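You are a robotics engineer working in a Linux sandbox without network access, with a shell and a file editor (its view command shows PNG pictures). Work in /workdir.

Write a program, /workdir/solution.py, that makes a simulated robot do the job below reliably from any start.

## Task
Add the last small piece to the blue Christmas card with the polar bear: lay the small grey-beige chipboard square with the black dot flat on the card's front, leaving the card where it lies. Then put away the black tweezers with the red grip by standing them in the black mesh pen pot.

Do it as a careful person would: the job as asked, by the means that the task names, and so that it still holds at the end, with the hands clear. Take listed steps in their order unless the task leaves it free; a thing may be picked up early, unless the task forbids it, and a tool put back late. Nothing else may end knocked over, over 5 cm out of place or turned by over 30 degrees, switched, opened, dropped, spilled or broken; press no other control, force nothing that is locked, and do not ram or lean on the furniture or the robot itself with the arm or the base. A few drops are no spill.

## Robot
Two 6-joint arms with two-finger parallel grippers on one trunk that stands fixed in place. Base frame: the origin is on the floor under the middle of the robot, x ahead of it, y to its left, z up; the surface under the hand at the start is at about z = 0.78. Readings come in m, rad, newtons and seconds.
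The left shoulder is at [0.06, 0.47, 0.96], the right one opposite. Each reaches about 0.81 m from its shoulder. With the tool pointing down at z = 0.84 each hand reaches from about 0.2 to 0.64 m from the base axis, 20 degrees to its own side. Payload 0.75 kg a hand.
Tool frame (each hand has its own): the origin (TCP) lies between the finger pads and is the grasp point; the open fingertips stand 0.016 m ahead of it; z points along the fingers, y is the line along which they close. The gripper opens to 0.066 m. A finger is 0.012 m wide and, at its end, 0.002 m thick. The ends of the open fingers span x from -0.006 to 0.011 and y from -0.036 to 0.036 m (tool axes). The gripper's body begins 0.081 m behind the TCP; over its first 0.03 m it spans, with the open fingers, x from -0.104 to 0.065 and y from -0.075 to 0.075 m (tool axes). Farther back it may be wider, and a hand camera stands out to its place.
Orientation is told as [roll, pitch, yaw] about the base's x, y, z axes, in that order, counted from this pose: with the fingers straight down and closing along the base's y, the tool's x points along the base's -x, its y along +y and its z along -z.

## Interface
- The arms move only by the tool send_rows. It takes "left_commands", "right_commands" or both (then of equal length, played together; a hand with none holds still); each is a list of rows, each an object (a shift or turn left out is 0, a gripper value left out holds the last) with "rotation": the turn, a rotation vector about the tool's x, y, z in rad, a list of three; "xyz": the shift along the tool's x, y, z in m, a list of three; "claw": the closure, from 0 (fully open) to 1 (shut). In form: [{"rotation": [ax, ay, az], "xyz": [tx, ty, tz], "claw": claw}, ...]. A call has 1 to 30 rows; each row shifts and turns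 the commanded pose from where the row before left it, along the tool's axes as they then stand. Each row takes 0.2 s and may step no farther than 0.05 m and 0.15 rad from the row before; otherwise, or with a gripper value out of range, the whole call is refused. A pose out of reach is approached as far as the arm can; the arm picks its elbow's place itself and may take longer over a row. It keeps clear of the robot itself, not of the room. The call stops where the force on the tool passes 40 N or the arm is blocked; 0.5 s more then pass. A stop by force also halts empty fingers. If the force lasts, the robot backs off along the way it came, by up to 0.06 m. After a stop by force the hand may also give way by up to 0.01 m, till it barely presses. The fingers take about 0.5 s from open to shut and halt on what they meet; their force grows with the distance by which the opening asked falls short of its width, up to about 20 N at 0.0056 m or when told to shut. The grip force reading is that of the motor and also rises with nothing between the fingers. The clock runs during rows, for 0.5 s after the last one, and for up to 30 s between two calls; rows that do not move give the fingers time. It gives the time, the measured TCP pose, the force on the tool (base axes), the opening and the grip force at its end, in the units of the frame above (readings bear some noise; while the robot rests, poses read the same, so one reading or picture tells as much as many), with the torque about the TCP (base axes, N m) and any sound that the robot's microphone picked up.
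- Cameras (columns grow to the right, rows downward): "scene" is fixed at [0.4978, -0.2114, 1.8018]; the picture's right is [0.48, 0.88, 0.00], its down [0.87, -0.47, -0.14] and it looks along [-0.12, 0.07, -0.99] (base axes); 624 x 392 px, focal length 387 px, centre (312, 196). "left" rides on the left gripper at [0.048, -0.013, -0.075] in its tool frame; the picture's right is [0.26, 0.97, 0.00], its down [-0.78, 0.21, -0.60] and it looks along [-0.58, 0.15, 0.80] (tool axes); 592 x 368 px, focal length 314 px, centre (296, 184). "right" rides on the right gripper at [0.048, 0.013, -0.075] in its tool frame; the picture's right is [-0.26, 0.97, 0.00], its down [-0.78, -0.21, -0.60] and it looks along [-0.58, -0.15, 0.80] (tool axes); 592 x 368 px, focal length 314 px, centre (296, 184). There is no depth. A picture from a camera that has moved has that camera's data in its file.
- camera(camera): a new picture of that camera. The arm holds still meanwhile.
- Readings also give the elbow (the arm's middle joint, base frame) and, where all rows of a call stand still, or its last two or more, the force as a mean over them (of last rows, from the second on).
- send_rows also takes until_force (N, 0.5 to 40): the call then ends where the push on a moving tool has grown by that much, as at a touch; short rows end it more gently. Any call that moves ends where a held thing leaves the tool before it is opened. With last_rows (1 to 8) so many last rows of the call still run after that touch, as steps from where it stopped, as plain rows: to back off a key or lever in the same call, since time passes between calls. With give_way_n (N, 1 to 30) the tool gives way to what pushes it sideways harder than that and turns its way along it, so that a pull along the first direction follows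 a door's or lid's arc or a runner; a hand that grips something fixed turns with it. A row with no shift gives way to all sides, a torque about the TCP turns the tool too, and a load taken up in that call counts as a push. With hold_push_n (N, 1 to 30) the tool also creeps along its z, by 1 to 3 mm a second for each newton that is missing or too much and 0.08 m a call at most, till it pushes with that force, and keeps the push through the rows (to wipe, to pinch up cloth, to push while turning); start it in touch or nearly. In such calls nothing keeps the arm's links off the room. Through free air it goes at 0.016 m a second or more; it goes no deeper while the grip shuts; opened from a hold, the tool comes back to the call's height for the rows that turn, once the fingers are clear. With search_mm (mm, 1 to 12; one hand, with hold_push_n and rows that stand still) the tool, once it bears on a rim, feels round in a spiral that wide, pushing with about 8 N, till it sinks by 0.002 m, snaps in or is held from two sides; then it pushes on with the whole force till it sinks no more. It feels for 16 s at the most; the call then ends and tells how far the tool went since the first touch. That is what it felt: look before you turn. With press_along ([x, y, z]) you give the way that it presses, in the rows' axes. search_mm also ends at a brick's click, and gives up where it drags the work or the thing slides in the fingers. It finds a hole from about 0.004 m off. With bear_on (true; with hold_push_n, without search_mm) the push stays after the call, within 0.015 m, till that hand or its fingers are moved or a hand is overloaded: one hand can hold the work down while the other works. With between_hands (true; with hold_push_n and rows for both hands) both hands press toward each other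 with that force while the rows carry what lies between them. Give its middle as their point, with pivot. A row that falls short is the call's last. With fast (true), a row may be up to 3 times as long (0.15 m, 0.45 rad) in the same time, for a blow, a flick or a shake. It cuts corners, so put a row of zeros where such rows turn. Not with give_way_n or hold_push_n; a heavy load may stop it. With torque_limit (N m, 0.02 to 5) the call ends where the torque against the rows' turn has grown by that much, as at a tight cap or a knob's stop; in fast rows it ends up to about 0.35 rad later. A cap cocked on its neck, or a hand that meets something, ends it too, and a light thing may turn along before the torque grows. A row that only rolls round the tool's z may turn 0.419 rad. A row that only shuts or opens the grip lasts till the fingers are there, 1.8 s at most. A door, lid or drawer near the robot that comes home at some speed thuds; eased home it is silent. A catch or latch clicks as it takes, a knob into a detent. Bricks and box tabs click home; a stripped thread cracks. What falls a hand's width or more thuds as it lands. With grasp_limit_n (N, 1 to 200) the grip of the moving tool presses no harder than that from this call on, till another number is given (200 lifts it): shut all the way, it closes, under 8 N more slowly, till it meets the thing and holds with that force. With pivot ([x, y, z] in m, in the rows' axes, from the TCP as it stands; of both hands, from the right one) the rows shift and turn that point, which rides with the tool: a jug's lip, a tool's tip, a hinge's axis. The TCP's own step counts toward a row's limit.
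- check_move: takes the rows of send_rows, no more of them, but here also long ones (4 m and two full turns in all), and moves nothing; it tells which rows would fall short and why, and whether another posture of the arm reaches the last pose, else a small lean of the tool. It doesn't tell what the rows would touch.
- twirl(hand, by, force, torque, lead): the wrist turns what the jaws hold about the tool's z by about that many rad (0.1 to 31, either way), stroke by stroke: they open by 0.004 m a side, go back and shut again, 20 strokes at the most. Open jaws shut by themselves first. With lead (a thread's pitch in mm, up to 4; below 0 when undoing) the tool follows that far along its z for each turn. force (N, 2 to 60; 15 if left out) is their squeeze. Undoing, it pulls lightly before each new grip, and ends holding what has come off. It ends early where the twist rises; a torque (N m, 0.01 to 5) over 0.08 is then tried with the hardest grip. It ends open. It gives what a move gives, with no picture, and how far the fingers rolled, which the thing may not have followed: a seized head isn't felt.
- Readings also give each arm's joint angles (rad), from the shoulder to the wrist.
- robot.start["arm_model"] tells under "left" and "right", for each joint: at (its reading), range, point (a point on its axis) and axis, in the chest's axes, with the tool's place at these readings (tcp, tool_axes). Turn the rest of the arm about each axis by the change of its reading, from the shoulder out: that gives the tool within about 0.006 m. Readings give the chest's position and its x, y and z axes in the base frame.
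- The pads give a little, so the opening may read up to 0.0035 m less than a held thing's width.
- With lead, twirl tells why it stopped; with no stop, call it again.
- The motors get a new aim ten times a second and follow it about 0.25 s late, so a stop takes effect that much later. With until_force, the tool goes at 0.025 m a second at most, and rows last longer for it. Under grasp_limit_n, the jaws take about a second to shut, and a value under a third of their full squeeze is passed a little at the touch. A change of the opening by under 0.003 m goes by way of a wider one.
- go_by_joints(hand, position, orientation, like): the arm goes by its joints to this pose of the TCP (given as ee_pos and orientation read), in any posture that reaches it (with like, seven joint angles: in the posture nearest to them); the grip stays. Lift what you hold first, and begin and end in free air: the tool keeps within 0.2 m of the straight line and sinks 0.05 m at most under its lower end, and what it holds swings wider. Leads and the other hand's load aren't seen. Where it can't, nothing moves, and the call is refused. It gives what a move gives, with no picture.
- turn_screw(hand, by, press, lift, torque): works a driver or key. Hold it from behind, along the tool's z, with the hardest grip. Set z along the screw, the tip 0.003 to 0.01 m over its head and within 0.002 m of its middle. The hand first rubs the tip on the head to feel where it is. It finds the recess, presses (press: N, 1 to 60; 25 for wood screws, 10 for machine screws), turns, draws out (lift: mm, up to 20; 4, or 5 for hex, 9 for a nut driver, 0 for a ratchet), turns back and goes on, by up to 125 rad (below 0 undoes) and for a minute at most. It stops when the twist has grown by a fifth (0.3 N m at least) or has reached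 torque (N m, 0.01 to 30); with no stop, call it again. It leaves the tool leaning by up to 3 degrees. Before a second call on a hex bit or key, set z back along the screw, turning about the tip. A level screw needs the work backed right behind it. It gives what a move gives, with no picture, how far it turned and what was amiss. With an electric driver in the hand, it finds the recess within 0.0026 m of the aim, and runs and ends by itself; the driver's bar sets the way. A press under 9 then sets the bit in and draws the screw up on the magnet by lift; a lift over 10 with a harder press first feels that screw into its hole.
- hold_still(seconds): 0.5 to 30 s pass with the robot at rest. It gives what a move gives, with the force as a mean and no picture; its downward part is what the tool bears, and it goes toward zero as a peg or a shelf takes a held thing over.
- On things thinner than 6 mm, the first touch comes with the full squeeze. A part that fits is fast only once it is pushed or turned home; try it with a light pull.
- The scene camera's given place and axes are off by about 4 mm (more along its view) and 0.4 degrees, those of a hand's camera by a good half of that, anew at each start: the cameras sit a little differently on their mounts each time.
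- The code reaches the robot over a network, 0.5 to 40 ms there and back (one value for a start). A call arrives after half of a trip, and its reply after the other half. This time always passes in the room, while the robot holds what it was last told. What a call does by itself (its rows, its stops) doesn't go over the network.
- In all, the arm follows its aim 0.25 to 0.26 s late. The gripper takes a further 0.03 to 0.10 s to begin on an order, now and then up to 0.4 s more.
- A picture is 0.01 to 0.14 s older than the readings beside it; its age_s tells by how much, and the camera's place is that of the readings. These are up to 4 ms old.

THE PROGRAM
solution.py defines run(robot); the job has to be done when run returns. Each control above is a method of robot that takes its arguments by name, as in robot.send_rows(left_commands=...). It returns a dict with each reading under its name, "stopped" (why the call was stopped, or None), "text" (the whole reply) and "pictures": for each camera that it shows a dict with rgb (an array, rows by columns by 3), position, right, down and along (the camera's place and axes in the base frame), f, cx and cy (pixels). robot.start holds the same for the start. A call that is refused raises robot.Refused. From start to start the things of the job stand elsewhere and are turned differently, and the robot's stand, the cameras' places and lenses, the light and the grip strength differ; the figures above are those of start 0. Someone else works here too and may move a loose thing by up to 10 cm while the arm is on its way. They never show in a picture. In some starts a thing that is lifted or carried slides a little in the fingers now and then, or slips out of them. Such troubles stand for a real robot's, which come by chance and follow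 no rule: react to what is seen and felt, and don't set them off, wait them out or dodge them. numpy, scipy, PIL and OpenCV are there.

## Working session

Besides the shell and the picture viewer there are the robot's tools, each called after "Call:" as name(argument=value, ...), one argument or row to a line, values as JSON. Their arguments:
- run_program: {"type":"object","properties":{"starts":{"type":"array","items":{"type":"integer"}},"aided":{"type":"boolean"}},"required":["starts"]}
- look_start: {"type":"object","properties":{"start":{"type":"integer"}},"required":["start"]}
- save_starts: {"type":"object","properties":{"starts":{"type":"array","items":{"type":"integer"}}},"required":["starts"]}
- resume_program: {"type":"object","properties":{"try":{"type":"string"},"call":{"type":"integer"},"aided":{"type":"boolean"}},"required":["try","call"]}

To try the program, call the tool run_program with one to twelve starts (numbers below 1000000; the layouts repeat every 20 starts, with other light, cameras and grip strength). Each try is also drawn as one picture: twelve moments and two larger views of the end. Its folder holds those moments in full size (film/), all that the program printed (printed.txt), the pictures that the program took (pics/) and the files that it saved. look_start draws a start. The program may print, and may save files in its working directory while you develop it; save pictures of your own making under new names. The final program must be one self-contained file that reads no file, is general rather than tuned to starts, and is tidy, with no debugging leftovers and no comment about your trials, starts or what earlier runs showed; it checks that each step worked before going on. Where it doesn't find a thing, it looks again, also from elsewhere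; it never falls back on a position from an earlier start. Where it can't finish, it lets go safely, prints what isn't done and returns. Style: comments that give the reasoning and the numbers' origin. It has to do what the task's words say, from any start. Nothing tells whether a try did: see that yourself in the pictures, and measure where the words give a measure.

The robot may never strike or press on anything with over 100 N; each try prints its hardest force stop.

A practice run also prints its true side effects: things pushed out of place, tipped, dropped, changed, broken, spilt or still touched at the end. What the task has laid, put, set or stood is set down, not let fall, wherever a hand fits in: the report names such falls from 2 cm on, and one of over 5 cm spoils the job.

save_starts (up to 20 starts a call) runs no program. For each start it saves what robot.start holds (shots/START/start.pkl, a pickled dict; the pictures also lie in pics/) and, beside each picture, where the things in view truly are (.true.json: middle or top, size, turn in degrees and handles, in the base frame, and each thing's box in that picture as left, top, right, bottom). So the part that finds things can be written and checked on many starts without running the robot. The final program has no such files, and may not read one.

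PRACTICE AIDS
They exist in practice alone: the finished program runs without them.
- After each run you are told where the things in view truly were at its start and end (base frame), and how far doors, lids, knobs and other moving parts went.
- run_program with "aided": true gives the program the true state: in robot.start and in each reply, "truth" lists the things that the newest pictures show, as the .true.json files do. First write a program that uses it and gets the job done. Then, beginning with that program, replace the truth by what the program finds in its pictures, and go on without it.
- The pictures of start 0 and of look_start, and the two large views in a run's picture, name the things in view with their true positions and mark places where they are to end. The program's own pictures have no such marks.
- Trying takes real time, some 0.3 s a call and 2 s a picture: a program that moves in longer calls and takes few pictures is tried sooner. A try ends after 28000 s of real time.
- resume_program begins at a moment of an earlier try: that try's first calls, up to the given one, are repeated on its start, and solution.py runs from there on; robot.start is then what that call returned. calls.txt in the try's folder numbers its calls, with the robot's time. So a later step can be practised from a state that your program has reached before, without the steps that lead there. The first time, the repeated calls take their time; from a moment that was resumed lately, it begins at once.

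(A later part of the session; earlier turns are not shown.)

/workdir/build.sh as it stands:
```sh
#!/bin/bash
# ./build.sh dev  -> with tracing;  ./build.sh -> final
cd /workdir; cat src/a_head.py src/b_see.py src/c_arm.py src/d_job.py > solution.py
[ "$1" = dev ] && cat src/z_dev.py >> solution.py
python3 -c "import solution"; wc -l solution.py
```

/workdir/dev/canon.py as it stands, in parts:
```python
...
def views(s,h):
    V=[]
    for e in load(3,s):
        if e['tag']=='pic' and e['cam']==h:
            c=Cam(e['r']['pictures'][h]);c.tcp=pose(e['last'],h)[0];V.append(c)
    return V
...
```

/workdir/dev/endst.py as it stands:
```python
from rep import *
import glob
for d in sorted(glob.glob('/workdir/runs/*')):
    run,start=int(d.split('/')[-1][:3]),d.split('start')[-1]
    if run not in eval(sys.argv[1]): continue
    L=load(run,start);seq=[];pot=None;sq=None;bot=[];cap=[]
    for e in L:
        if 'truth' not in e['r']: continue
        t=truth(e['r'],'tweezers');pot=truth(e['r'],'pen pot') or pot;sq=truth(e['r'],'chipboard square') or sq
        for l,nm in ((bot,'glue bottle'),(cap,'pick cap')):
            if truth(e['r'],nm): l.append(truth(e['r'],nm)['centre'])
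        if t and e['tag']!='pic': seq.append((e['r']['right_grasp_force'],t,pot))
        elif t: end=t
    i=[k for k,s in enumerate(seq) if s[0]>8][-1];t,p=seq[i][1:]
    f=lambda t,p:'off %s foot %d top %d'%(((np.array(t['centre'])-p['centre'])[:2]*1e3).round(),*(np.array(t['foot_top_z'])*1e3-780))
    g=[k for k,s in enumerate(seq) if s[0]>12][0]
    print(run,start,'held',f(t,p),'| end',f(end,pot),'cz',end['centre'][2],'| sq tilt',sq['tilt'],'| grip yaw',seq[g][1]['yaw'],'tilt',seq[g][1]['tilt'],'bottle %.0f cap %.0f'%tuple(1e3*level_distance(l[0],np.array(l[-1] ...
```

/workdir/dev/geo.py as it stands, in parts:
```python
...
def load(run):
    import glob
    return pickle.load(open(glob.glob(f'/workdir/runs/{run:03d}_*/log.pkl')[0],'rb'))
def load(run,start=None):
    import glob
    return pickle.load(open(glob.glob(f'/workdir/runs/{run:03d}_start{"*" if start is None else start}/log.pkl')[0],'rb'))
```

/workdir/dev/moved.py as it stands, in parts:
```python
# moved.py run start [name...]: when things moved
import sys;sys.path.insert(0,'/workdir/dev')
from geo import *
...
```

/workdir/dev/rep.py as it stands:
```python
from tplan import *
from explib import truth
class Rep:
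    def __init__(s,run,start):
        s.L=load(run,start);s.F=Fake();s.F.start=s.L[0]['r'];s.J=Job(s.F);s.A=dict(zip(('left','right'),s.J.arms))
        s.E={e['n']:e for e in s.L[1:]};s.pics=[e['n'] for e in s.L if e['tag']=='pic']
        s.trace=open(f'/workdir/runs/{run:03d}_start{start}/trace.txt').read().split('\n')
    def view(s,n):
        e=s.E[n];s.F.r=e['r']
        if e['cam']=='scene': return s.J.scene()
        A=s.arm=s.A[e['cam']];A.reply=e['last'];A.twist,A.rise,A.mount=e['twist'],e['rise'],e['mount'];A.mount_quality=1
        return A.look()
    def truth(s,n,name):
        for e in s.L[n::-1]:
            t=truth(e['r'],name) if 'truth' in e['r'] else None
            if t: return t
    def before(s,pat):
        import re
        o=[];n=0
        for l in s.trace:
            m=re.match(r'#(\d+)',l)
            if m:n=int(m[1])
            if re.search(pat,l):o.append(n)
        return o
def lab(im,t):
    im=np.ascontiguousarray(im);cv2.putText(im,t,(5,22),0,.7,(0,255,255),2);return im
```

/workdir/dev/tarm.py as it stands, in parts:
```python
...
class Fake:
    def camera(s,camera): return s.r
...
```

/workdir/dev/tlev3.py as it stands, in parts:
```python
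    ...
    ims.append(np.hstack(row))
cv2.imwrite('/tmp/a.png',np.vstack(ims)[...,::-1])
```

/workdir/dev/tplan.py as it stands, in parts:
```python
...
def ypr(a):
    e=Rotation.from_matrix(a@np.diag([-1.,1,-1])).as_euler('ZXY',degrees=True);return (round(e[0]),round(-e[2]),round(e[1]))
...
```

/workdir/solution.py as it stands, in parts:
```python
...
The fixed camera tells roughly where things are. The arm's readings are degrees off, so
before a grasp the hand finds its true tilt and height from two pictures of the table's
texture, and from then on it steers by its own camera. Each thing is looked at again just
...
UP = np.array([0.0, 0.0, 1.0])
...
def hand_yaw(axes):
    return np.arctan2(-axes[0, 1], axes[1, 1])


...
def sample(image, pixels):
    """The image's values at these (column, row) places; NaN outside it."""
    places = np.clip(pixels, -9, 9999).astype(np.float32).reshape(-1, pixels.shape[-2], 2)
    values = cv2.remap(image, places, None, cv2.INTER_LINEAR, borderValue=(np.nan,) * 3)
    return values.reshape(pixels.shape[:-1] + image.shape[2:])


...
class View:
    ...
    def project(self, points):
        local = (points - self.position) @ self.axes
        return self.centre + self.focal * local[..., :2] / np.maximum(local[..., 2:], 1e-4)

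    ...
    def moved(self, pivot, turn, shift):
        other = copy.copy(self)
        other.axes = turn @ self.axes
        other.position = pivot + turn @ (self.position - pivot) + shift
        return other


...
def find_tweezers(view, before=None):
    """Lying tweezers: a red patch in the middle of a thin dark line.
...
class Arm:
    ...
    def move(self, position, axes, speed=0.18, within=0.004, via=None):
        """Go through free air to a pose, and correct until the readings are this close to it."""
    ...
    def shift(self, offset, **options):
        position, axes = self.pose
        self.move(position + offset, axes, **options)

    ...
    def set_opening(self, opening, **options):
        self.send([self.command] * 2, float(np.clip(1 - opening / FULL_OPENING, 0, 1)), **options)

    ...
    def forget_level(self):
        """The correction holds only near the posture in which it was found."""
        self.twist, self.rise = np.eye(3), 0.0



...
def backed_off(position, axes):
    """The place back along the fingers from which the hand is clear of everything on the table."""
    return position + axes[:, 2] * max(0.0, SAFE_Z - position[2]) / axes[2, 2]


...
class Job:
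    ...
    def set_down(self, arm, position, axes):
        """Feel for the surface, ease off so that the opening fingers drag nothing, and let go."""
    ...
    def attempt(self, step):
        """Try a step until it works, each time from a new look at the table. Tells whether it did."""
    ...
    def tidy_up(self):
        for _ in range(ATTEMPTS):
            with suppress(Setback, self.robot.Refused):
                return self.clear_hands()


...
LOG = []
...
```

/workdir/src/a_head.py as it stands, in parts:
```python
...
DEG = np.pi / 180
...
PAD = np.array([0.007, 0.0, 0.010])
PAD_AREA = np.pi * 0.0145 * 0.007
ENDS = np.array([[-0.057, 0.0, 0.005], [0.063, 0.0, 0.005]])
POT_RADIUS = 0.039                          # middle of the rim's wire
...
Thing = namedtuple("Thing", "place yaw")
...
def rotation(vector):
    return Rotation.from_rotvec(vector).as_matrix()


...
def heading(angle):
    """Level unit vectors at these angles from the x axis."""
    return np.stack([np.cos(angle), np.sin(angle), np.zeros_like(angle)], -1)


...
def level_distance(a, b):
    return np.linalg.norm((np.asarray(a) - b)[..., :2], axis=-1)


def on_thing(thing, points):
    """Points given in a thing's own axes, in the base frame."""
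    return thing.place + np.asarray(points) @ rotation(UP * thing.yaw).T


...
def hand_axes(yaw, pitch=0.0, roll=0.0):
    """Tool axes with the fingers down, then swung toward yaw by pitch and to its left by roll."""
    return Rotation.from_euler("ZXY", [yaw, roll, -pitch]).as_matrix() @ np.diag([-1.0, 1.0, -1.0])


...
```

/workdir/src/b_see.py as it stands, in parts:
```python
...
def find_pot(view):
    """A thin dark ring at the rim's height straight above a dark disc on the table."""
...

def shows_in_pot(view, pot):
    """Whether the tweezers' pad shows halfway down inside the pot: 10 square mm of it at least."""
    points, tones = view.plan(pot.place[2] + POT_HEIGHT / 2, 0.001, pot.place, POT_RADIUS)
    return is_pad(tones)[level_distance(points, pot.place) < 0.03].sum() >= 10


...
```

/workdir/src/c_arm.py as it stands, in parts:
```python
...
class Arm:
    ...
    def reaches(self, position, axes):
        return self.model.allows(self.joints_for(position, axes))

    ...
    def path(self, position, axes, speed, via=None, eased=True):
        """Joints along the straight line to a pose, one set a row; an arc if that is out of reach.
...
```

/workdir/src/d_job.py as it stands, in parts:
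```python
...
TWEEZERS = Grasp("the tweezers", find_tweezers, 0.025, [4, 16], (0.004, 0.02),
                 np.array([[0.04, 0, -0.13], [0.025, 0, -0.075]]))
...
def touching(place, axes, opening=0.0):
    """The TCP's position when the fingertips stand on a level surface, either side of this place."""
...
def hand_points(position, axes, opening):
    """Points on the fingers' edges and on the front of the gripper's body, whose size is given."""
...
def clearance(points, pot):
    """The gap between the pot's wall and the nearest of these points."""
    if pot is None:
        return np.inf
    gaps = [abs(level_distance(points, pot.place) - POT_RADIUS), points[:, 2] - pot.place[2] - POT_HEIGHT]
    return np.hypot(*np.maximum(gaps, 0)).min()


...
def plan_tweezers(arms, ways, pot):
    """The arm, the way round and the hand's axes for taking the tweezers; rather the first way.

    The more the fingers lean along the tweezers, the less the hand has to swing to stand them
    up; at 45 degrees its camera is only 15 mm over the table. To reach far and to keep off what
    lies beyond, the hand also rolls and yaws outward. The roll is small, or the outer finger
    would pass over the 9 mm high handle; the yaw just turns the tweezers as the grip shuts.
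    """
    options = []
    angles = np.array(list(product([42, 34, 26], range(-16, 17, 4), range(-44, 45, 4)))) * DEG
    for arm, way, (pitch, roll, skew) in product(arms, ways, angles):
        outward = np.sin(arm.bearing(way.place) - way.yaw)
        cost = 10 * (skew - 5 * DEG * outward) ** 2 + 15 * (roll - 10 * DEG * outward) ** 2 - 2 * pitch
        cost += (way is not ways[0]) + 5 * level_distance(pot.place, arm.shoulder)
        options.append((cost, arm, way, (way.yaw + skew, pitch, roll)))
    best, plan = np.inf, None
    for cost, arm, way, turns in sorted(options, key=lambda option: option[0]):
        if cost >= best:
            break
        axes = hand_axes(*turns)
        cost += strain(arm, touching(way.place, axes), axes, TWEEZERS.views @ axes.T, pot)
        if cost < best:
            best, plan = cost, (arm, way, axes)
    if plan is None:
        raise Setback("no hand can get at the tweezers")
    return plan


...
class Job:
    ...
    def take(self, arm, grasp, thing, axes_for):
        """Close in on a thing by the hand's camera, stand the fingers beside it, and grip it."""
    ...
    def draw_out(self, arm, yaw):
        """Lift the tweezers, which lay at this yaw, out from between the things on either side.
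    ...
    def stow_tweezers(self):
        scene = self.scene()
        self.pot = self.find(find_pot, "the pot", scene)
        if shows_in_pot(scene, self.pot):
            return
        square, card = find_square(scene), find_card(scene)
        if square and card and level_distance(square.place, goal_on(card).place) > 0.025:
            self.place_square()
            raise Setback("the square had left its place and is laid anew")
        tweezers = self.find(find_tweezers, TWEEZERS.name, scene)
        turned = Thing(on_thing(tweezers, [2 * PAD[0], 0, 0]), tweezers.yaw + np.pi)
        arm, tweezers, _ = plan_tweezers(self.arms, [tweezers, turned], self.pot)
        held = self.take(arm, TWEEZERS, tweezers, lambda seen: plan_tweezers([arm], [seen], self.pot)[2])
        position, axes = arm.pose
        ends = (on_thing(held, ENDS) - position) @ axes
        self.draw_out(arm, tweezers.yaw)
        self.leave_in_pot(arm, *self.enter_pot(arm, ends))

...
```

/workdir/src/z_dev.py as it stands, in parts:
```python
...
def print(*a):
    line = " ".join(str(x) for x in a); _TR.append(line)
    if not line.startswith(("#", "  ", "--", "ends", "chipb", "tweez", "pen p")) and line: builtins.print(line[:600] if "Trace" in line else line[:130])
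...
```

Call:
run_program(
  starts=[64,65,68,70,60,79],
  aided=true,
)

```text
start 64: the program ran to its end; ended at 117 s after 64 calls; force stops 0; side effects: none; picture: runs/016_start64/film.png
truly, at the start (base frame, m): chipboard square middle [0.397, 0.176, 0.781], turned -56.0 degrees; tweezers middle [0.688, -0.189, 0.791], turned -99.0 degrees; pen pot middle [0.422, -0.325, 0.829], turned -126.0 degrees; card front middle [0.393, 0.021, 0.782], turned to -0.0 degrees (shut 0.0, open 172.0); ribbon bow middle [0.406, -0.007, 0.786], turned to -0.0 degrees (shut -4.0, open 60.0); ribbon bow middle [0.428, -0.028, 0.783], turned to -4.5 degrees (shut -9.0, open 60.0); pointed paper snowflake middle [0.608, -0.33, 0.786], turned -82.0 degrees; pick cap middle [0.641, -0.229, 0.791], turned 69.0 degrees; wax pick middle [0.587, 0.013, 0.79], turned 99.0 degrees; feathery paper snowflake middle [0.637, -0.182, 0.786], turned -72.0 degrees; pointed paper snowflake middle [0.661, -0.228, 0.786], turned -70.0 degrees; tweezer grip middle [0.686, -0.196, 0.796], turned to -0.0 degrees (shut 0.0, open 4.0)
truly, at the end (base frame, m): chipboard square middle [0.376, 0.024, 0.785], turned -64.0 degrees; christmas card middle [0.394, 0.022, 0.78], turned 117.0 degrees; tweezers middle [0.418, -0.321, 0.831], turned -170.0 degrees; pen pot middle [0.422, -0.328, 0.829], turned -126.0 degrees; tweezer grip middle [0.417, -0.325, 0.838], turned to -0.0 degrees (shut 0.0, open 4.0)
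truly, parts that move: card front turns from 0 (shut) to 172 (open) degrees: -0 at the start, -0 to -0 on the way, -0 at the end; ribbon bow turns from -4 (shut) to 60 (open) degrees: -0 at the start, -3 to -0 on the way, -3 at the end; ribbon bow turns from -9 (shut) to 60 (open) degrees: -4.5 at the start, -4.5 to -4.2 on the way, -4.5 at the end; tweezer grip turns from 0 (shut) to 4 (open) degrees: -0 at the start, -0 to 0.1 on the way, -0 at the end; sequin box lid turns from 0 (shut) to 150 (open) degrees: -0 at the start, -0 to -0 on the way, -0 at the end; ribbon bow turns from -4 (shut) to 60 (open) degrees: -2.9 at the start, -3.5 to -0.2 on the way, -3.5 at the end; ribbon bow turns from -9 (shut) to 60 (open) degrees: -4.5 at the start, -4.5 to -4.5 on the way, -4.5 at the end

start 65: the program ran to its end; ended at 161 s after 85 calls; force stops 0; side effects: none; picture: runs/016_start65/film.png
truly, at the start (base frame, m): chipboard square middle [0.388, 0.221, 0.781], turned 165.0 degrees; tweezers middle [0.688, -0.189, 0.791], turned -99.0 degrees; pen pot middle [0.441, -0.239, 0.829], turned -70.0 degrees; ribbon bow middle [0.347, -0.086, 0.783], turned to -4.5 degrees (shut -9.0, open 60.0); ribbon bow middle [0.372, -0.069, 0.786], turned to -0.0 degrees (shut -4.0, open 60.0); card front middle [0.402, -0.063, 0.782], turned to -0.0 degrees (shut 0.0, open 172.0); pointed paper snowflake middle [0.608, -0.33, 0.786], turned -82.0 degrees; pick cap middle [0.641, -0.23, 0.791], turned 69.0 degrees; feathery paper snowflake middle [0.637, -0.182, 0.786], turned -72.0 degrees; wax pick middle [0.587, 0.013, 0.79], turned 99.0 degrees; pointed paper snowflake middle [0.661, -0.228, 0.786], turned -70.0 degrees; tweezer grip middle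 [0.686, -0.196, 0.796], turned to -0.0 degrees (shut 0.0, open 4.0); glue bottle middle [0.73, -0.219, 0.811], turned 0.0 degrees
truly, at the end (base frame, m): chipboard square middle [0.415, -0.06, 0.785], turned 104.0 degrees; tweezers middle [0.439, -0.234, 0.83], turned 164.0 degrees; pen pot middle [0.44, -0.24, 0.829], turned -70.0 degrees; tweezer grip middle [0.437, -0.238, 0.838], turned to -0.0 degrees (shut 0.0, open 4.0)
truly, parts that move: ribbon bow turns from -9 (shut) to 60 (open) degrees: -4.5 at the start, -4.5 to -4 on the way, -4.5 at the end; ribbon bow turns from -4 (shut) to 60 (open) degrees: -0 at the start, -3.3 to -0 on the way, -3.1 at the end; card front turns from 0 (shut) to 172 (open) degrees: -0 at the start, -0 to -0 on the way, -0 at the end; tweezer grip turns from 0 (shut) to 4 (open) degrees: -0 at the start, -0 to -0 on the way, -0 at the end; sequin box lid turns from 0 (shut) to 150 (open) degrees: -0 at the start, -0 to -0 on the way, -0 at the end

start 68: the program ran to its end; ended at 138 s after 67 calls; force stops 0; side effects: none; picture: runs/016_start68/film.png
truly, at the start (base frame, m): chipboard square middle [0.402, 0.107, 0.781], turned 41.0 degrees; tweezers middle [0.688, -0.189, 0.791], turned -99.0 degrees; pen pot middle [0.449, -0.304, 0.829], turned -33.0 degrees; ribbon bow middle [0.432, -0.081, 0.783], turned to -4.5 degrees (shut -9.0, open 60.0); ribbon bow middle [0.422, -0.11, 0.786], turned to -0.0 degrees (shut -4.0, open 60.0); card front middle [0.401, -0.133, 0.782], turned to -0.0 degrees (shut 0.0, open 172.0); wax pick middle [0.587, 0.013, 0.79], turned 99.0 degrees
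truly, at the end (base frame, m): chipboard square middle [0.4, -0.15, 0.785], turned 35.0 degrees; tweezers middle [0.444, -0.301, 0.831], turned -175.0 degrees; pen pot middle [0.448, -0.307, 0.829], turned -34.0 degrees; tweezer grip middle [0.444, -0.304, 0.839], turned to -0.0 degrees (shut 0.0, open 4.0)
truly, parts that move: ribbon bow turns from -9 (shut) to 60 (open) degrees: -4.5 at the start, -4.5 to -4.5 on the way, -4.5 at the end; ribbon bow turns from -4 (shut) to 60 (open) degrees: -0 at the start, -0 to -0 on the way, -0 at the end; card front turns from 0 (shut) to 172 (open) degrees: -0 at the start, -0 to -0 on the way, -0 at the end; tweezer grip turns from 0 (shut) to 4 (open) degrees: -0 at the start, -0 to 0.7 on the way, -0 at the end; sequin box lid turns from 0 (shut) to 150 (open) degrees: -0 at the start, -0 to -0 on the way, -0 at the end; ribbon bow turns from -4 (shut) to 60 (open) degrees: 0 at the start, 0 to 0.1 on the way, 0.1 at the end; ribbon bow turns from -9 (shut) to 60 (open) degrees: -4.3 at the start, -4.4 to -4.3 on the way, -4.4 at the end; ribbon bow turns from -9 (shut) to 60 (open) degrees: -4.5 at the start, -4.5 to -4.5 on the way, -4.5 at the end

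start 70: the program ran to its end; ended at 139 s after 75 calls; force stops 0; side effects: none; picture: runs/016_start70/film.png
truly, at the start (base frame, m): chipboard square middle [0.378, 0.258, 0.781], turned 107.0 degrees; tweezers middle [0.688, -0.139, 0.791], turned -99.0 degrees; pen pot middle [0.428, -0.351, 0.829], turned -8.0 degrees; ribbon bow middle [0.357, 0.107, 0.786], turned to -0.0 degrees (shut -4.0, open 60.0); ribbon bow middle [0.331, 0.125, 0.783], turned to -4.5 degrees (shut -9.0, open 60.0); card front middle [0.373, 0.081, 0.782], turned to -0.0 degrees (shut 0.0, open 172.0); pointed paper snowflake middle [0.608, -0.28, 0.786], turned -82.0 degrees; pick cap middle [0.641, -0.179, 0.791], turned 69.0 degrees; wax pick middle [0.587, 0.063, 0.79], turned 99.0 degrees; feathery paper snowflake middle [0.637, -0.132, 0.786], turned -72.0 degrees; pointed paper snowflake middle [0.661, -0.178, 0.786], turned -70.0 degrees; tweezer grip middle [0.686, -0.146, 0.796], turned to -0.0 degrees (shut 0.0, open 4.0)
truly, at the end (base frame, m): chipboard square middle [0.393, 0.078, 0.785], turned 125.0 degrees; pen pot middle [0.428, -0.352, 0.829], turned -9.0 degrees; tweezer grip middle [0.424, -0.37, 0.846], turned to -0.0 degrees (shut 0.0, open 4.0)
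truly, parts that move: ribbon bow turns from -4 (shut) to 60 (open) degrees: -0 at the start, -0 to -0 on the way, 0 at the end; ribbon bow turns from -9 (shut) to 60 (open) degrees: -4.5 at the start, -4.5 to -4 on the way, -4.5 at the end; card front turns from 0 (shut) to 172 (open) degrees: -0 at the start, -0 to -0 on the way, -0 at the end; tweezer grip turns from 0 (shut) to 4 (open) degrees: -0 at the start, -0 to -0 on the way, -0 at the end; sequin box lid turns from 0 (shut) to 150 (open) degrees: -0 at the start, -0 to -0 on the way, -0 at the end; ribbon bow turns from -4 (shut) to 60 (open) degrees: 0.1 at the start, 0.1 to 0.2 on the way, 0.2 at the end

start 60: the program ran to its end; ended at 138 s after 81 calls; force stops 0; side effects: none; picture: runs/016_start60/film.png
truly, at the start (base frame, m): chipboard square middle [0.379, -0.01, 0.781], turned 29.0 degrees; tweezers middle [0.688, -0.189, 0.791], turned -99.0 degrees; pen pot middle [0.4, -0.276, 0.829], turned -44.0 degrees; card offcut middle [0.525, 0.594, 0.784], turned -95.0 degrees; card offcut middle [0.525, 0.618, 0.784], turned -91.0 degrees; scrap tray middle [0.525, 0.63, 0.792], turned -90.0 degrees; card offcut middle [0.525, 0.642, 0.784], turned -87.0 degrees; ribbon bow middle [0.379, -0.196, 0.783], turned to -4.5 degrees (shut -9.0, open 60.0); ribbon bow middle [0.371, -0.167, 0.786], turned to -0.0 degrees (shut -4.0, open 60.0); card front middle [0.374, -0.136, 0.782], turned to -0.0 degrees (shut 0.0, open 172.0); card panel middle [0.61, 0.71, 0.78], turned -93.0 degrees
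truly, at the end (base frame, m): chipboard square middle [0.363, -0.121, 0.785], turned 88.0 degrees; tweezers middle [0.382, -0.273, 0.837], turned -164.0 degrees; pen pot middle [0.401, -0.275, 0.829], turned -43.0 degrees; tweezer grip middle [0.384, -0.275, 0.846], turned to -0.0 degrees (shut 0.0, open 4.0); card offcut middle [0.525, 0.594, 0.784], turned -95.0 degrees; card offcut middle [0.525, 0.618, 0.784], turned -91.0 degrees; scrap tray middle [0.525, 0.63, 0.792], turned -90.0 degrees; card offcut middle [0.525, 0.642, 0.784], turned -87.0 degrees
truly, parts that move: ribbon bow turns from -9 (shut) to 60 (open) degrees: -4.5 at the start, -4.5 to -4.1 on the way, -4.5 at the end; ribbon bow turns from -4 (shut) to 60 (open) degrees: -0 at the start, -0 to 0.1 on the way, 0.1 at the end; card front turns from 0 (shut) to 172 (open) degrees: -0 at the start, -0 to -0 on the way, -0 at the end; tweezer grip turns from 0 (shut) to 4 (open) degrees: -0 at the start, -0 to -0 on the way, -0 at the end; sequin box lid turns from 0 (shut) to 150 (open) degrees: -0 at the start, -0 to -0 on the way, -0 at the end; ribbon bow turns from -9 (shut) to 60 (open) degrees: -4.5 at the start, -4.5 to -4.5 on the way, -4.5 at the end

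start 79: the program ran to its end; ended at 147 s after 83 calls; force stops 0; side effects: none; picture: runs/016_start79/film.png
truly, at the start (base frame, m): chipboard square middle [0.377, 0.17, 0.781], turned 31.0 degrees; tweezers middle [0.688, -0.189, 0.791], turned -99.0 degrees; pen pot middle [0.425, -0.243, 0.829], turned 155.0 degrees; card front middle [0.395, -0.04, 0.782], turned to -0.0 degrees (shut 0.0, open 172.0); ribbon bow middle [0.424, -0.053, 0.786], turned to -0.0 degrees (shut -4.0, open 60.0); ribbon bow middle [0.454, -0.054, 0.783], turned to -4.5 degrees (shut -9.0, open 60.0); wax pick middle [0.587, 0.013, 0.79], turned 99.0 degrees; feathery paper snowflake middle [0.637, -0.182, 0.786], turned -72.0 degrees; pick cap middle [0.641, -0.23, 0.791], turned 69.0 degrees; pointed paper snowflake middle [0.608, -0.33, 0.786], turned -82.0 degrees
truly, at the end (base frame, m): chipboard square middle [0.379, -0.052, 0.785], turned 53.0 degrees; christmas card middle [0.396, -0.038, 0.78], turned 157.0 degrees; tweezers middle [0.424, -0.236, 0.831], turned 168.0 degrees; pen pot middle [0.424, -0.246, 0.829], turned 153.0 degrees; tweezer grip middle [0.42, -0.24, 0.838], turned to -0.0 degrees (shut 0.0, open 4.0); card offcut middle [0.525, 0.594, 0.784], turned -95.0 degrees; card offcut middle [0.525, 0.618, 0.784], turned -91.0 degrees; scrap tray middle [0.525, 0.63, 0.792], turned -90.0 degrees; card offcut middle [0.525, 0.642, 0.784], turned -87.0 degrees
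truly, parts that move: card front turns from 0 (shut) to 172 (open) degrees: -0 at the start, -0 to -0 on the way, -0 at the end; ribbon bow turns from -4 (shut) to 60 (open) degrees: -0 at the start, -0 to 0.1 on the way, 0.1 at the end; ribbon bow turns from -9 (shut) to 60 (open) degrees: -4.5 at the start, -4.5 to -4.5 on the way, -4.5 at the end; tweezer grip turns from 0 (shut) to 4 (open) degrees: -0 at the start, -0 to 0.3 on the way, -0 at the end; sequin box lid turns from 0 (shut) to 150 (open) degrees: -0 at the start, -0 to -0 on the way, -0 at the end
```

```bash
cd /workdir && cp -r src src_bak4 && cd dev && python3 endst.py "(16,)" | cut -c1-140; cat > tnear.py <<'E'
from tplan import *
F=Fake();F.start=pickle.load(open(f'/workdir/shots/0/start.pkl','rb'));J=Job(F)
pot=Thing(np.array([.4,-.3,.78]),0)
for d in (.048,.06,.075,.09,.11):
  for b in (-30,10,50,170):
    o=[];t=time.time()
    for yaw in range(0,180,30):
        c=pot.place+heading(b*DEG)*d;y=(b+yaw)*DEG
        tw=Thing(c,y)
        if level_distance(on_thing(tw,np.linspace(*ENDS,30)),pot.place).min()<.042: o.append('  x');continue
        turned = Thing(on_thing(tw, [2 * PAD[0], 0, 0]), tw.yaw + np.pi)
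        try: a,w,ax=plan_tweezers(J.arms,[tw,turned],pot);o.append(a.side[0]+'%d'%ypr(ax)[1])
        except Setback: o.append('  -')
    print(d,b,*o,'%.0fs'%(time.time()-t))
E
python3 tnear.py
```

```text
16 60 held off [-19.   6.] foot 15 top 129 | end off [-19.   2.] foot 0 top 115 cz 0.837 | sq tilt 0 | grip yaw -101.0 tilt 7 bottle 2 cap 0
16 64 held off [-17.   5.] foot 13 top 128 | end off [-4.  7.] foot -4 top 105 cz 0.831 | sq tilt 0 | grip yaw -104.0 tilt 5 bottle 4 cap 0
16 65 held off [-13.  12.] foot 9 top 123 | end off [-1.  6.] foot -4 top 105 cz 0.83 | sq tilt 0 | grip yaw -102.0 tilt 8 bottle 3 cap 0
16 68 held off [-18.   8.] foot 10 top 124 | end off [-4.  6.] foot -3 top 104 cz 0.831 | sq tilt 0 | grip yaw -102.0 tilt 6 bottle 2 cap 0
16 70 held off [ -9. -18.] foot 16 top 128 | end off [ -6. -19.] foot 0 top 116 cz 0.838 | sq tilt 0 | grip yaw -103.0 tilt 8 bottle 2 cap 0
16 79 held off [-15.   9.] foot 11 top 125 | end off [ 0. 10.] foot -4 top 105 cz 0.831 | sq tilt 0 | grip yaw -101.0 tilt 3 bottle 4 cap 0
0.048 -30   x   x   x   -   x   x 1s
0.048 10   x   x   x   -   x   x 1s
0.048 50   x   x   x   -   x   x 2s
0.048 170   x   x   x   -   x   x 1s
0.06 -30   x   x r26   - r42   x 4s
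0.06 10   x   x r26   - r26   x 3s
0.06 50   x   x r42   -   -   x 3s
0.06 170   x   x r42   - r42   x 3s
0.075 -30   x   x r26 r42 r42   x 2s
0.075 10   x   x r26 r42 r42   x 1s
0.075 50   x   x r42 r42   -   x 2s
0.075 170   x   x r42 r42 r42   x 1s
0.09 -30   x r26 r42 r42 r42 r42 2s
0.09 10   x   - r26 r42 r42 r26 2s
0.09 50   x r34 r42 r42 r42   - 4s
0.09 170   x r42 r42 r42 r42 r42 2s
0.11 -30 r34 r26 r42 r42 r42 r42 3s
0.11 10 r26 r42 r26 r42 r42 r26 3s
0.11 50 r26 r26 r42 r42 r42 r42 4s
0.11 170 r42 r42 r42 r42 r42 r42 2s
```

```bash
cd /workdir; grep -n -i -B3 -A3 "^PAD \|^RIVET\|^ENDS\|^TWEEZERS =" src_bak1/*.py runs/008*/solution.py 2>/dev/null | cut -c1-170 | head -60; cd dev; python3 - <<'E'
from rep import *
R=Rep(16,64);n=R.before('r level')[-1];v=R.view(R.pics[R.pics.index(n)+1]);v0=R.view(n)
e=R.E[R.pics[R.pics.index(n)+1]];v0=v0.moved(v0.hand[0],e['twist'],UP*e['rise'])
t=find_tweezers(v0)
g=np.mgrid[-.025:.025:.0002,-.07:.07:.0002];P=on_thing(t,np.stack([g[1],g[0],0*g[0]+.006],-1))
im=sample(R.E[n]['r']['pictures']['right']['rgb'].astype(np.float32),v0.project(P));im=np.ascontiguousarray(np.nan_to_num(im*1.5).clip(0,255).astype(np.uint8))
for x in range(-60,61,10): cv2.putText(im,str(x),(350+x*5-10,240),0,.4,(255,255,0));cv2.line(im,(350+x*5,215),(350+x*5,225),(255,255,0))
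cv2.imwrite('/tmp/a.png',im[...,::-1])
E
```

```text
src_bak1/a_head.py-42-LAY_PLACE = np.array([-0.014, 0.011, 0.0])
src_bak1/a_head.py-43-# On the tweezers, from the surface under their 8 mm wide waist, with x along the handle.
src_bak1/a_head.py-44-TAIL = np.array([-0.027, 0.0, 0.005])
src_bak1/a_head.py:45:RIVET = np.array([-0.020, 0.0, 0.006])
src_bak1/a_head.py:46:PAD = np.array([0.034, 0.0, 0.010])
src_bak1/a_head.py-47-PAD_HALF = np.array([0.0145, 0.007])
src_bak1/a_head.py-48-POINTS = np.array([0.093, 0.0, 0.005])
src_bak1/a_head.py-49-POT_RADIUS = 0.039                          # middle of the rim's wire
--
src_bak1/d_job.py-10-               np.array([[0.03, 0, -0.10], [0, 0, -0.055]]))
src_bak1/d_job.py-11-# The tweezers lie among other things: the fingers open only 5 mm wider a side than their waist,
src_bak1/d_job.py-12-# and the hand keeps farther back while they are still wide open.
src_bak1/d_job.py:13:TWEEZERS = Grasp("the tweezers", find_tweezers, 0.018, 12, (0.004, 0.013),
src_bak1/d_job.py-14-                 np.array([[0.04, 0, -0.13], [0.025, 0, -0.075]]))
src_bak1/d_job.py-15-CARRY_HEIGHT = 0.018                # of the square: over the card's bow, yet hardly a fall
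src_bak1/d_job.py-16-OVER_POT = UP * (POT_HEIGHT + 0.02)  # from standing in the pot to where the points clear its rim
--
runs/008_start3/solution.py-42-LAY_PLACE = np.array([-0.014, 0.011, 0.0])
runs/008_start3/solution.py-43-# On the tweezers, from the surface under their 8 mm wide waist, with x along the handle.
runs/008_start3/solution.py-44-TAIL = np.array([-0.027, 0.0, 0.005])
runs/008_start3/solution.py:45:RIVET = np.array([-0.020, 0.0, 0.006])
runs/008_start3/solution.py:46:PAD = np.array([0.034, 0.0, 0.010])
runs/008_start3/solution.py-47-PAD_HALF = np.array([0.0145, 0.007])
runs/008_start3/solution.py-48-POINTS = np.array([0.093, 0.0, 0.005])
runs/008_start3/solution.py-49-POT_RADIUS = 0.039                          # middle of the rim's wire
--
runs/008_start3/solution.py-756-               np.array([[0.03, 0, -0.10], [0, 0, -0.055]]))
runs/008_start3/solution.py-757-# The tweezers lie among other things: the fingers open only 5 mm wider a side than their waist,
runs/008_start3/solution.py-758-# and the hand keeps farther back while they are still wide open.
runs/008_start3/solution.py:759:TWEEZERS = Grasp("the tweezers", find_tweezers, 0.018, 12, (0.004, 0.013),
runs/008_start3/solution.py-760-                 np.array([[0.04, 0, -0.13], [0.025, 0, -0.075]]))
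runs/008_start3/solution.py-761-CARRY_HEIGHT = 0.018                # of the square: over the card's bow, yet hardly a fall
runs/008_start3/solution.py-762-OVER_POT = UP * (POT_HEIGHT + 0.02)  # from standing in the pot to where the points clear its rim
```

View /tmp/a.png

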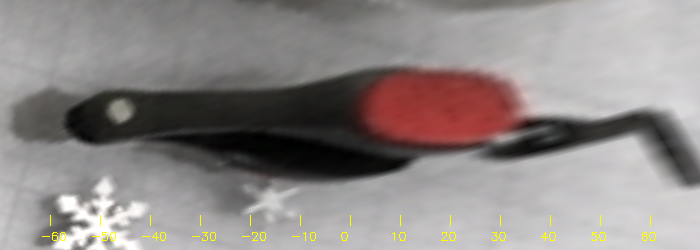

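```bash
cd /workdir && python3 - <<'E'
import sys,re
sys.path.insert(0,'/workdir/dev'); from sub import sub
sub('a_head.py',[('''ENDS = np.array''','''WAIST = np.array([-0.03, 0.0, 0.0])         # of the handle: second best, for it is only 8 mm wide
ENDS = np.array''')])
sub('b_see.py',[('''def shows_in_pot(''','''def find_waist(view, before):
    """Like find_tweezers, for gripping them by the handle."""
    found = find_tweezers(view, Thing(on_thing(before, -WAIST), before.yaw))
    return found and Thing(on_thing(found, WAIST), found.yaw)


def shows_in_pot(''')])
sub('d_job.py',[('''    """The arm, the way round and the hand's axes for taking the tweezers; rather the first way.
''','''    """The arm, the way and the hand's axes for taking the tweezers; the ways are given best first.
'''),
('''    for arm, way, (pitch, roll, skew) in product(arms, ways, angles):
''','''    for arm, (rank, way), (pitch, roll, skew) in product(arms, enumerate(ways), angles):
'''),
('''        cost += (way is not ways[0]) + 5''','''        cost += rank + 5'''),
('''        arm, tweezers, _ = plan_tweezers(self.arms, [tweezers, turned], self.pot)
        held = self.take(arm, TWEEZERS, tweezers, lambda seen: plan_tweezers([arm], [seen], self.pot)[2])
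''','''        waist = Thing(on_thing(tweezers, WAIST), tweezers.yaw)
        arm, way, _ = plan_tweezers(self.arms, [tweezers, turned, waist], self.pot)
        grasp = TWEEZERS._replace(finder=find_waist) if way is waist else TWEEZERS
        held = self.take(arm, grasp, way, lambda seen: plan_tweezers([arm], [seen], self.pot)[2])
'''),
('self.draw_out(arm, tweezers.yaw)','self.draw_out(arm, way.yaw)')])
E
./build.sh dev; cd dev; sed -i 's/\[tw,turned\],pot);o.append(a.side\[0\]+/[tw,turned,ws:=Thing(on_thing(tw,WAIST),tw.yaw)],pot);o.append(("w" if w is ws else a.side[0])+/; s/for d in (.048,.06,.075,.09,.11)/for d in (.046,.052,.06,.075)/' tnear.py; python3 tnear.py; cat > treach.py <<'E'
from tplan import *
F=Fake();F.start=pickle.load(open(f'/workdir/shots/0/start.pkl','rb'));J=Job(F)
pot=Thing(np.array([.4,-.3,.78]),0)
for x in (.687,.70,.72):
    o=[]
    for y in np.arange(-.196,-.03,.025):
        tw=Thing(np.array([x,y,.786]),76*DEG);turned = Thing(on_thing(tw, [2 * PAD[0], 0, 0]), tw.yaw + np.pi)
        try: a,w,ax=plan_tweezers(J.arms,[tw,turned,ws:=Thing(on_thing(tw,WAIST),tw.yaw)],pot);o.append(("w" if w is ws else a.side[0])+'%d,%d,%d'%ypr(ax))
        except Setback: o.append('  -')
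    print(x,*o)
E
python3 treach.py
```

```text
1348 solution.py
0.046 -30   x   x   x w42   x   x 2s
0.046 10   x   x   x w42   x   x 2s
0.046 50   x   x   x w26   x   x 2s
0.046 170   x   x   x w42   x   x 1s
0.052 -30   x   x r26 w42 w42   x 4s
0.052 10   x   x   - w42 w42   x 4s
0.052 50   x   x r42 w26 w26   x 3s
0.052 170   x   x r42 w42 w42   x 2s
0.06 -30   x   x r26 w42 w42   x 2s
0.06 10   x   x r26 w42 w42   x 2s
0.06 50   x   x r42 w26 w26   x 2s
0.06 170   x   x r42 w42 w42   x 2s
0.075 -30   x   x r26 w42 r42   x 2s
0.075 10   x   x r26 w42 r42   x 1s
0.075 50   x   x r42 w42 w26   x 1s
0.075 170   x   x r42 w42 r42   x 1s
0.687 r68,42,-8 r68,42,-8 r68,42,-12 r64,42,-12 r60,42,-16 w64,42,-12   -
0.7 r68,42,-12 r68,42,-12 r64,42,-12 r60,42,-16 w68,42,-16 w56,42,-16   -
0.72 r64,42,-16 r60,42,-16 w68,42,-16 w60,42,-16   -   -   -
```

```bash
cd /workdir && sed -n 180,186p runs/014_start51/calls.txt | cut -c1-120; cat >> solution.py <<'E'
def _run(robot):
    if "arm_model" not in robot.start or len(robot.start.get("pictures", {})) < 3:
        builtins.print("start keys", list(robot.start), list(robot.start.get("pictures", {})))
        robot.start = dict(pickle.load(open("/workdir/runs/014_start51/log.pkl", "rb"))[0]["r"], **{k: v for k, v in robot.start.items() if k != "pictures"})
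        LOG[0]["r"] = robot.start
    job = Job(robot)
    job.attempt(job.stow_tweezers)
    job.tidy_up()
E
```

```text
180 290.6 s send_rows
181 294.1 s send_rows
182 295.2 s send_rows
183 295.3 s camera
184 299.7 s camera
185 304.1 s camera
186 308.3 s camera
```

Call:
resume_program(
  try="014_start51",
  call=182,
  aided=true,
)

```text
start 51: the program ran to its end; ended at 331 s after 9 calls; force stops 0; side effects: tweezers was dropped, not set down; picture: runs/017_start51/film.png
truly, at the start (base frame, m): chipboard square middle [0.371, 0.196, 0.781], turned 51.0 degrees; tweezers middle [0.688, -0.189, 0.791], turned -99.0 degrees; pen pot middle [0.385, -0.243, 0.829], turned -127.0 degrees; ribbon bow middle [0.399, -0.023, 0.783], turned to -4.5 degrees (shut -9.0, open 60.0); ribbon bow middle [0.382, 0.003, 0.786], turned to -0.0 degrees (shut -4.0, open 60.0); card front middle [0.377, 0.033, 0.782], turned to -0.0 degrees (shut 0.0, open 172.0); wax pick middle [0.587, 0.013, 0.79], turned 99.0 degrees; feathery paper snowflake middle [0.637, -0.182, 0.786], turned -72.0 degrees; pick cap middle [0.641, -0.23, 0.791], turned 69.0 degrees; pointed paper snowflake middle [0.608, -0.33, 0.786], turned -82.0 degrees; pointed paper snowflake middle [0.661, -0.228, 0.786], turned -70.0 degrees
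truly, at the end (base frame, m): chipboard square middle [0.364, 0.044, 0.785], turned 15.0 degrees; tweezers middle [0.342, -0.227, 0.788], turned -120.0 degrees; pen pot middle [0.385, -0.243, 0.829], turned -127.0 degrees; card offcut middle [0.525, 0.594, 0.784], turned -95.0 degrees; card offcut middle [0.525, 0.618, 0.784], turned -91.0 degrees; scrap tray middle [0.525, 0.63, 0.792], turned -90.0 degrees; card offcut middle [0.525, 0.642, 0.784], turned -87.0 degrees; tweezer grip middle [0.334, -0.231, 0.79], turned to -0.0 degrees (shut 0.0, open 4.0); card offcut middle [0.525, 0.666, 0.784], turned -83.0 degrees
truly, parts that move: ribbon bow turns from -9 (shut) to 60 (open) degrees: -4.5 at the start, -4.5 to -4.2 on the way, -4.2 at the end; ribbon bow turns from -4 (shut) to 60 (open) degrees: -0 at the start, -0 to 1.1 on the way, 1 at the end; card front turns from 0 (shut) to 172 (open) degrees: -0 at the start, -0 to -0 on the way, -0 at the end; tweezer grip turns from 0 (shut) to 4 (open) degrees: -0 at the start, -0 to 0.7 on the way, -0 at the end; ribbon bow turns from -9 (shut) to 60 (open) degrees: -4.5 at the start, -4.5 to -4.5 on the way, -4.5 at the end; sequin box lid turns from 0 (shut) to 150 (open) degrees: -0 at the start, -0 to -0 on the way, -0 at the end
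start keys ['stopped', 'text', 'time_s', 'left_ee_pos', 'left_orientation', 'left_ft_force', 'left_mean force', 'left_torque', 'left_width', 'left_grasp_force', 'left_joint angles', 'left_elbow', 'right_ee_pos', 'right_orientation', 'right_ft_force', 'right_mean force', 'right_torque', 'right_width', 'right_grasp_force', 'right_joint angles', 'right_elbow', "right joints allow a turn about the tool's z of", 'chest position', 'chest axes', 'truth', 'pictures', 'arm_model'] []
Setback: no hand can get at the tweezers
Setback: no hand can get at the tweezers
Setback: no hand can get at the tweezers
Setback: no hand can get at the tweezers
Setback: no hand can get at the tweezers
Setback: no hand can get at the tweezers
Setback: no hand can get at the tweezers
Setback: no hand can get at the tweezers
```

```bash
cd /workdir/dev; cat > tn2.py <<'E'
from rep import *
R=Rep(14,51);v=R.view(183);pot=find_pot(v);tw=find_tweezers(v);print(pot,tw,R.truth(182,'tweezers'))
print('pot in tweezer axes',(pot.place-tw.place)@rotation(UP*tw.yaw))
turned = Thing(on_thing(tw, [2 * PAD[0], 0, 0]), tw.yaw + np.pi);ws=Thing(on_thing(tw,WAIST),tw.yaw)
for nm,w in (('pad',tw),('turned',turned),('waist',ws)):
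  for a in R.J.arms:
    best=[]
    for p,r,s in product([42,34,26,18,10],range(-16,17,8),range(-44,45,8)):
        ax=hand_axes(w.yaw+s*DEG,p*DEG,r*DEG);pos=touching(w.place,ax);offs=np.vstack([[0,0,0],TWEEZERS.views@ax.T])
        ok=all(a.reaches(pos+o,ax) for o in offs)
        best.append((ok,[round(1e3*clearance(hand_points(pos+o,ax,.066),pot)) for o in offs],round(1e3*clearance(hand_points(pos,ax,.028),pot)),(p,r,s)))
    print(nm,a.side,sum(b[0] for b in best),max(best,key=lambda b:(b[0],min(b[1]))),max(best,key=lambda b:(b[0],b[2])))
im=R.E[183]['r']['pictures']['scene']['rgb'];c=v.project(tw.place).astype(int)
cv2.imwrite('/tmp/a.png',cv2.resize(np.uint8(im[c[1]-40:c[1]+45,c[0]-45:c[0]+50,::-1]),None,fx=6,fy=6,interpolation=cv2.INTER_CUBIC))
E
python3 tn2.py
```

```text
Thing(place=array([ 0.384, -0.238,  0.78 ]), yaw=0.0) Thing(place=array([ 0.33976226, -0.21927498,  0.78      ]), yaw=np.float64(4.153883619746504)) {'name': 'tweezers', 'centre': [0.342, -0.227, 0.788], 'size': [0.12, 0.017, 0.009], 'yaw': -120.0, 'tilt': 58, 'foot_top_z': [0.777, 0.799]}
pot in tweezer axes [-0.00756271  0.04743848  0.        ]
pad left 0 (False, [4, 48, 6], 0, (10, 16, 12)) (False, [0, 27, 17], 4, (10, 8, -28))
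pad right 164 (True, [2, 86, 42], 1, (34, 16, 36)) (True, [0, 27, 17], 4, (10, 8, -28))
turned left 0 (False, [5, 120, 72], 3, (42, 0, -44)) (False, [4, 119, 71], 3, (42, -16, -44))
turned right 231 (True, [5, 120, 72], 3, (42, 0, -44)) (True, [4, 119, 71], 3, (42, -16, -44))
waist left 5 (True, [5, 120, 73], 3, (42, 0, 44)) (True, [5, 120, 73], 3, (42, 0, 44))
waist right 135 (True, [6, 71, 41], 0, (10, 0, 44)) (True, [5, 120, 72], 4, (42, 16, 44))
```

View /tmp/a.png

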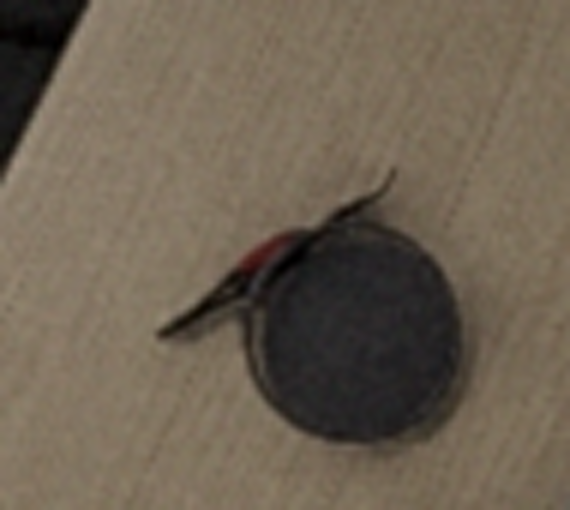

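```bash
cd /workdir && cat > src/z_awk.py <<'E'
def _run(robot):
    job = Job(robot); job.tidy_up()
    scene = job.scene(); job.pot = pot = find_pot(scene); tw = find_tweezers(scene)
    t = [x for x in robot.start["truth"] if x["name"] == "pen pot"][0]["centre"]
    key = {(0.4, -0.276): 0, (0.355, -0.306): 1, (0.365, -0.376): 2, (0.321, -0.287): 3, (0.422, -0.325): 4, (0.441, -0.239): 5, (0.442, -0.39): 6,
           (0.324, -0.271): 7, (0.449, -0.304): 8, (0.339, -0.24): 9, (0.428, -0.351): 10}[tuple(t[:2])]
    P = lambda b, d, y: Thing(pot.place + heading(b * DEG) * d, y * DEG)
    goal = {7: Thing(np.array([.687, -.075, .786]), 72 * DEG), 10: Thing(np.array([.70, -.092, .786]), 76 * DEG),
            1: P(0, .06, 90), 2: P(20, .08, 150), 3: P(10, .07, 70), 9: P(-20, .11, 160), 0: P(-60, .065, 30), 4: P(170, .07, 60),
            5: Thing(np.array([.56, -.30, .786]), 40 * DEG), 6: Thing(np.array([.50, -.27, .786]), 10 * DEG), 8: P(-80, .08, 0)}[key]
    way = Thing(on_thing(tw, WAIST), tw.yaw); goal = Thing(on_thing(goal, WAIST), goal.yaw)
    arm = job.arms[1]
    job.take(arm, TWEEZERS._replace(finder=find_waist), way, lambda seen: plan_tweezers([arm], [seen], pot)[2])
    p, ax = arm.pose; h = p[2] - .786
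    arm.shift(UP * .02)
    new = rotation(UP * (goal.yaw - hand_yaw(ax))) @ ax
    q = touching(goal.place, new); q[2] = goal.place[2] + h
    if goal.place[0] < .6:
        arm.move(backed_off(p, ax), ax); arm.forget_level(); arm.move(backed_off(q, new), new)
    else:
        while not arm.reaches(q + UP * .02, new) or not arm.reaches(q - UP * .006, new): q[1] -= .002
    arm.move(q + UP * .02, new)
    try: job.set_down(arm, q, new)
    except Setback: arm.set_opening(.025); job.taken_from.clear()
    job.tidy_up()
    print("Laid", [(x["centre"], x["yaw"], x["tilt"]) for x in robot.camera(camera="scene")["truth"] if x["name"] == "tweezers"], robot.n)
    job.attempt(job.stow_tweezers)
    job.tidy_up()
E
./build.sh dev; cat src/z_awk.py >> solution.py
```

```text
1348 solution.py
```

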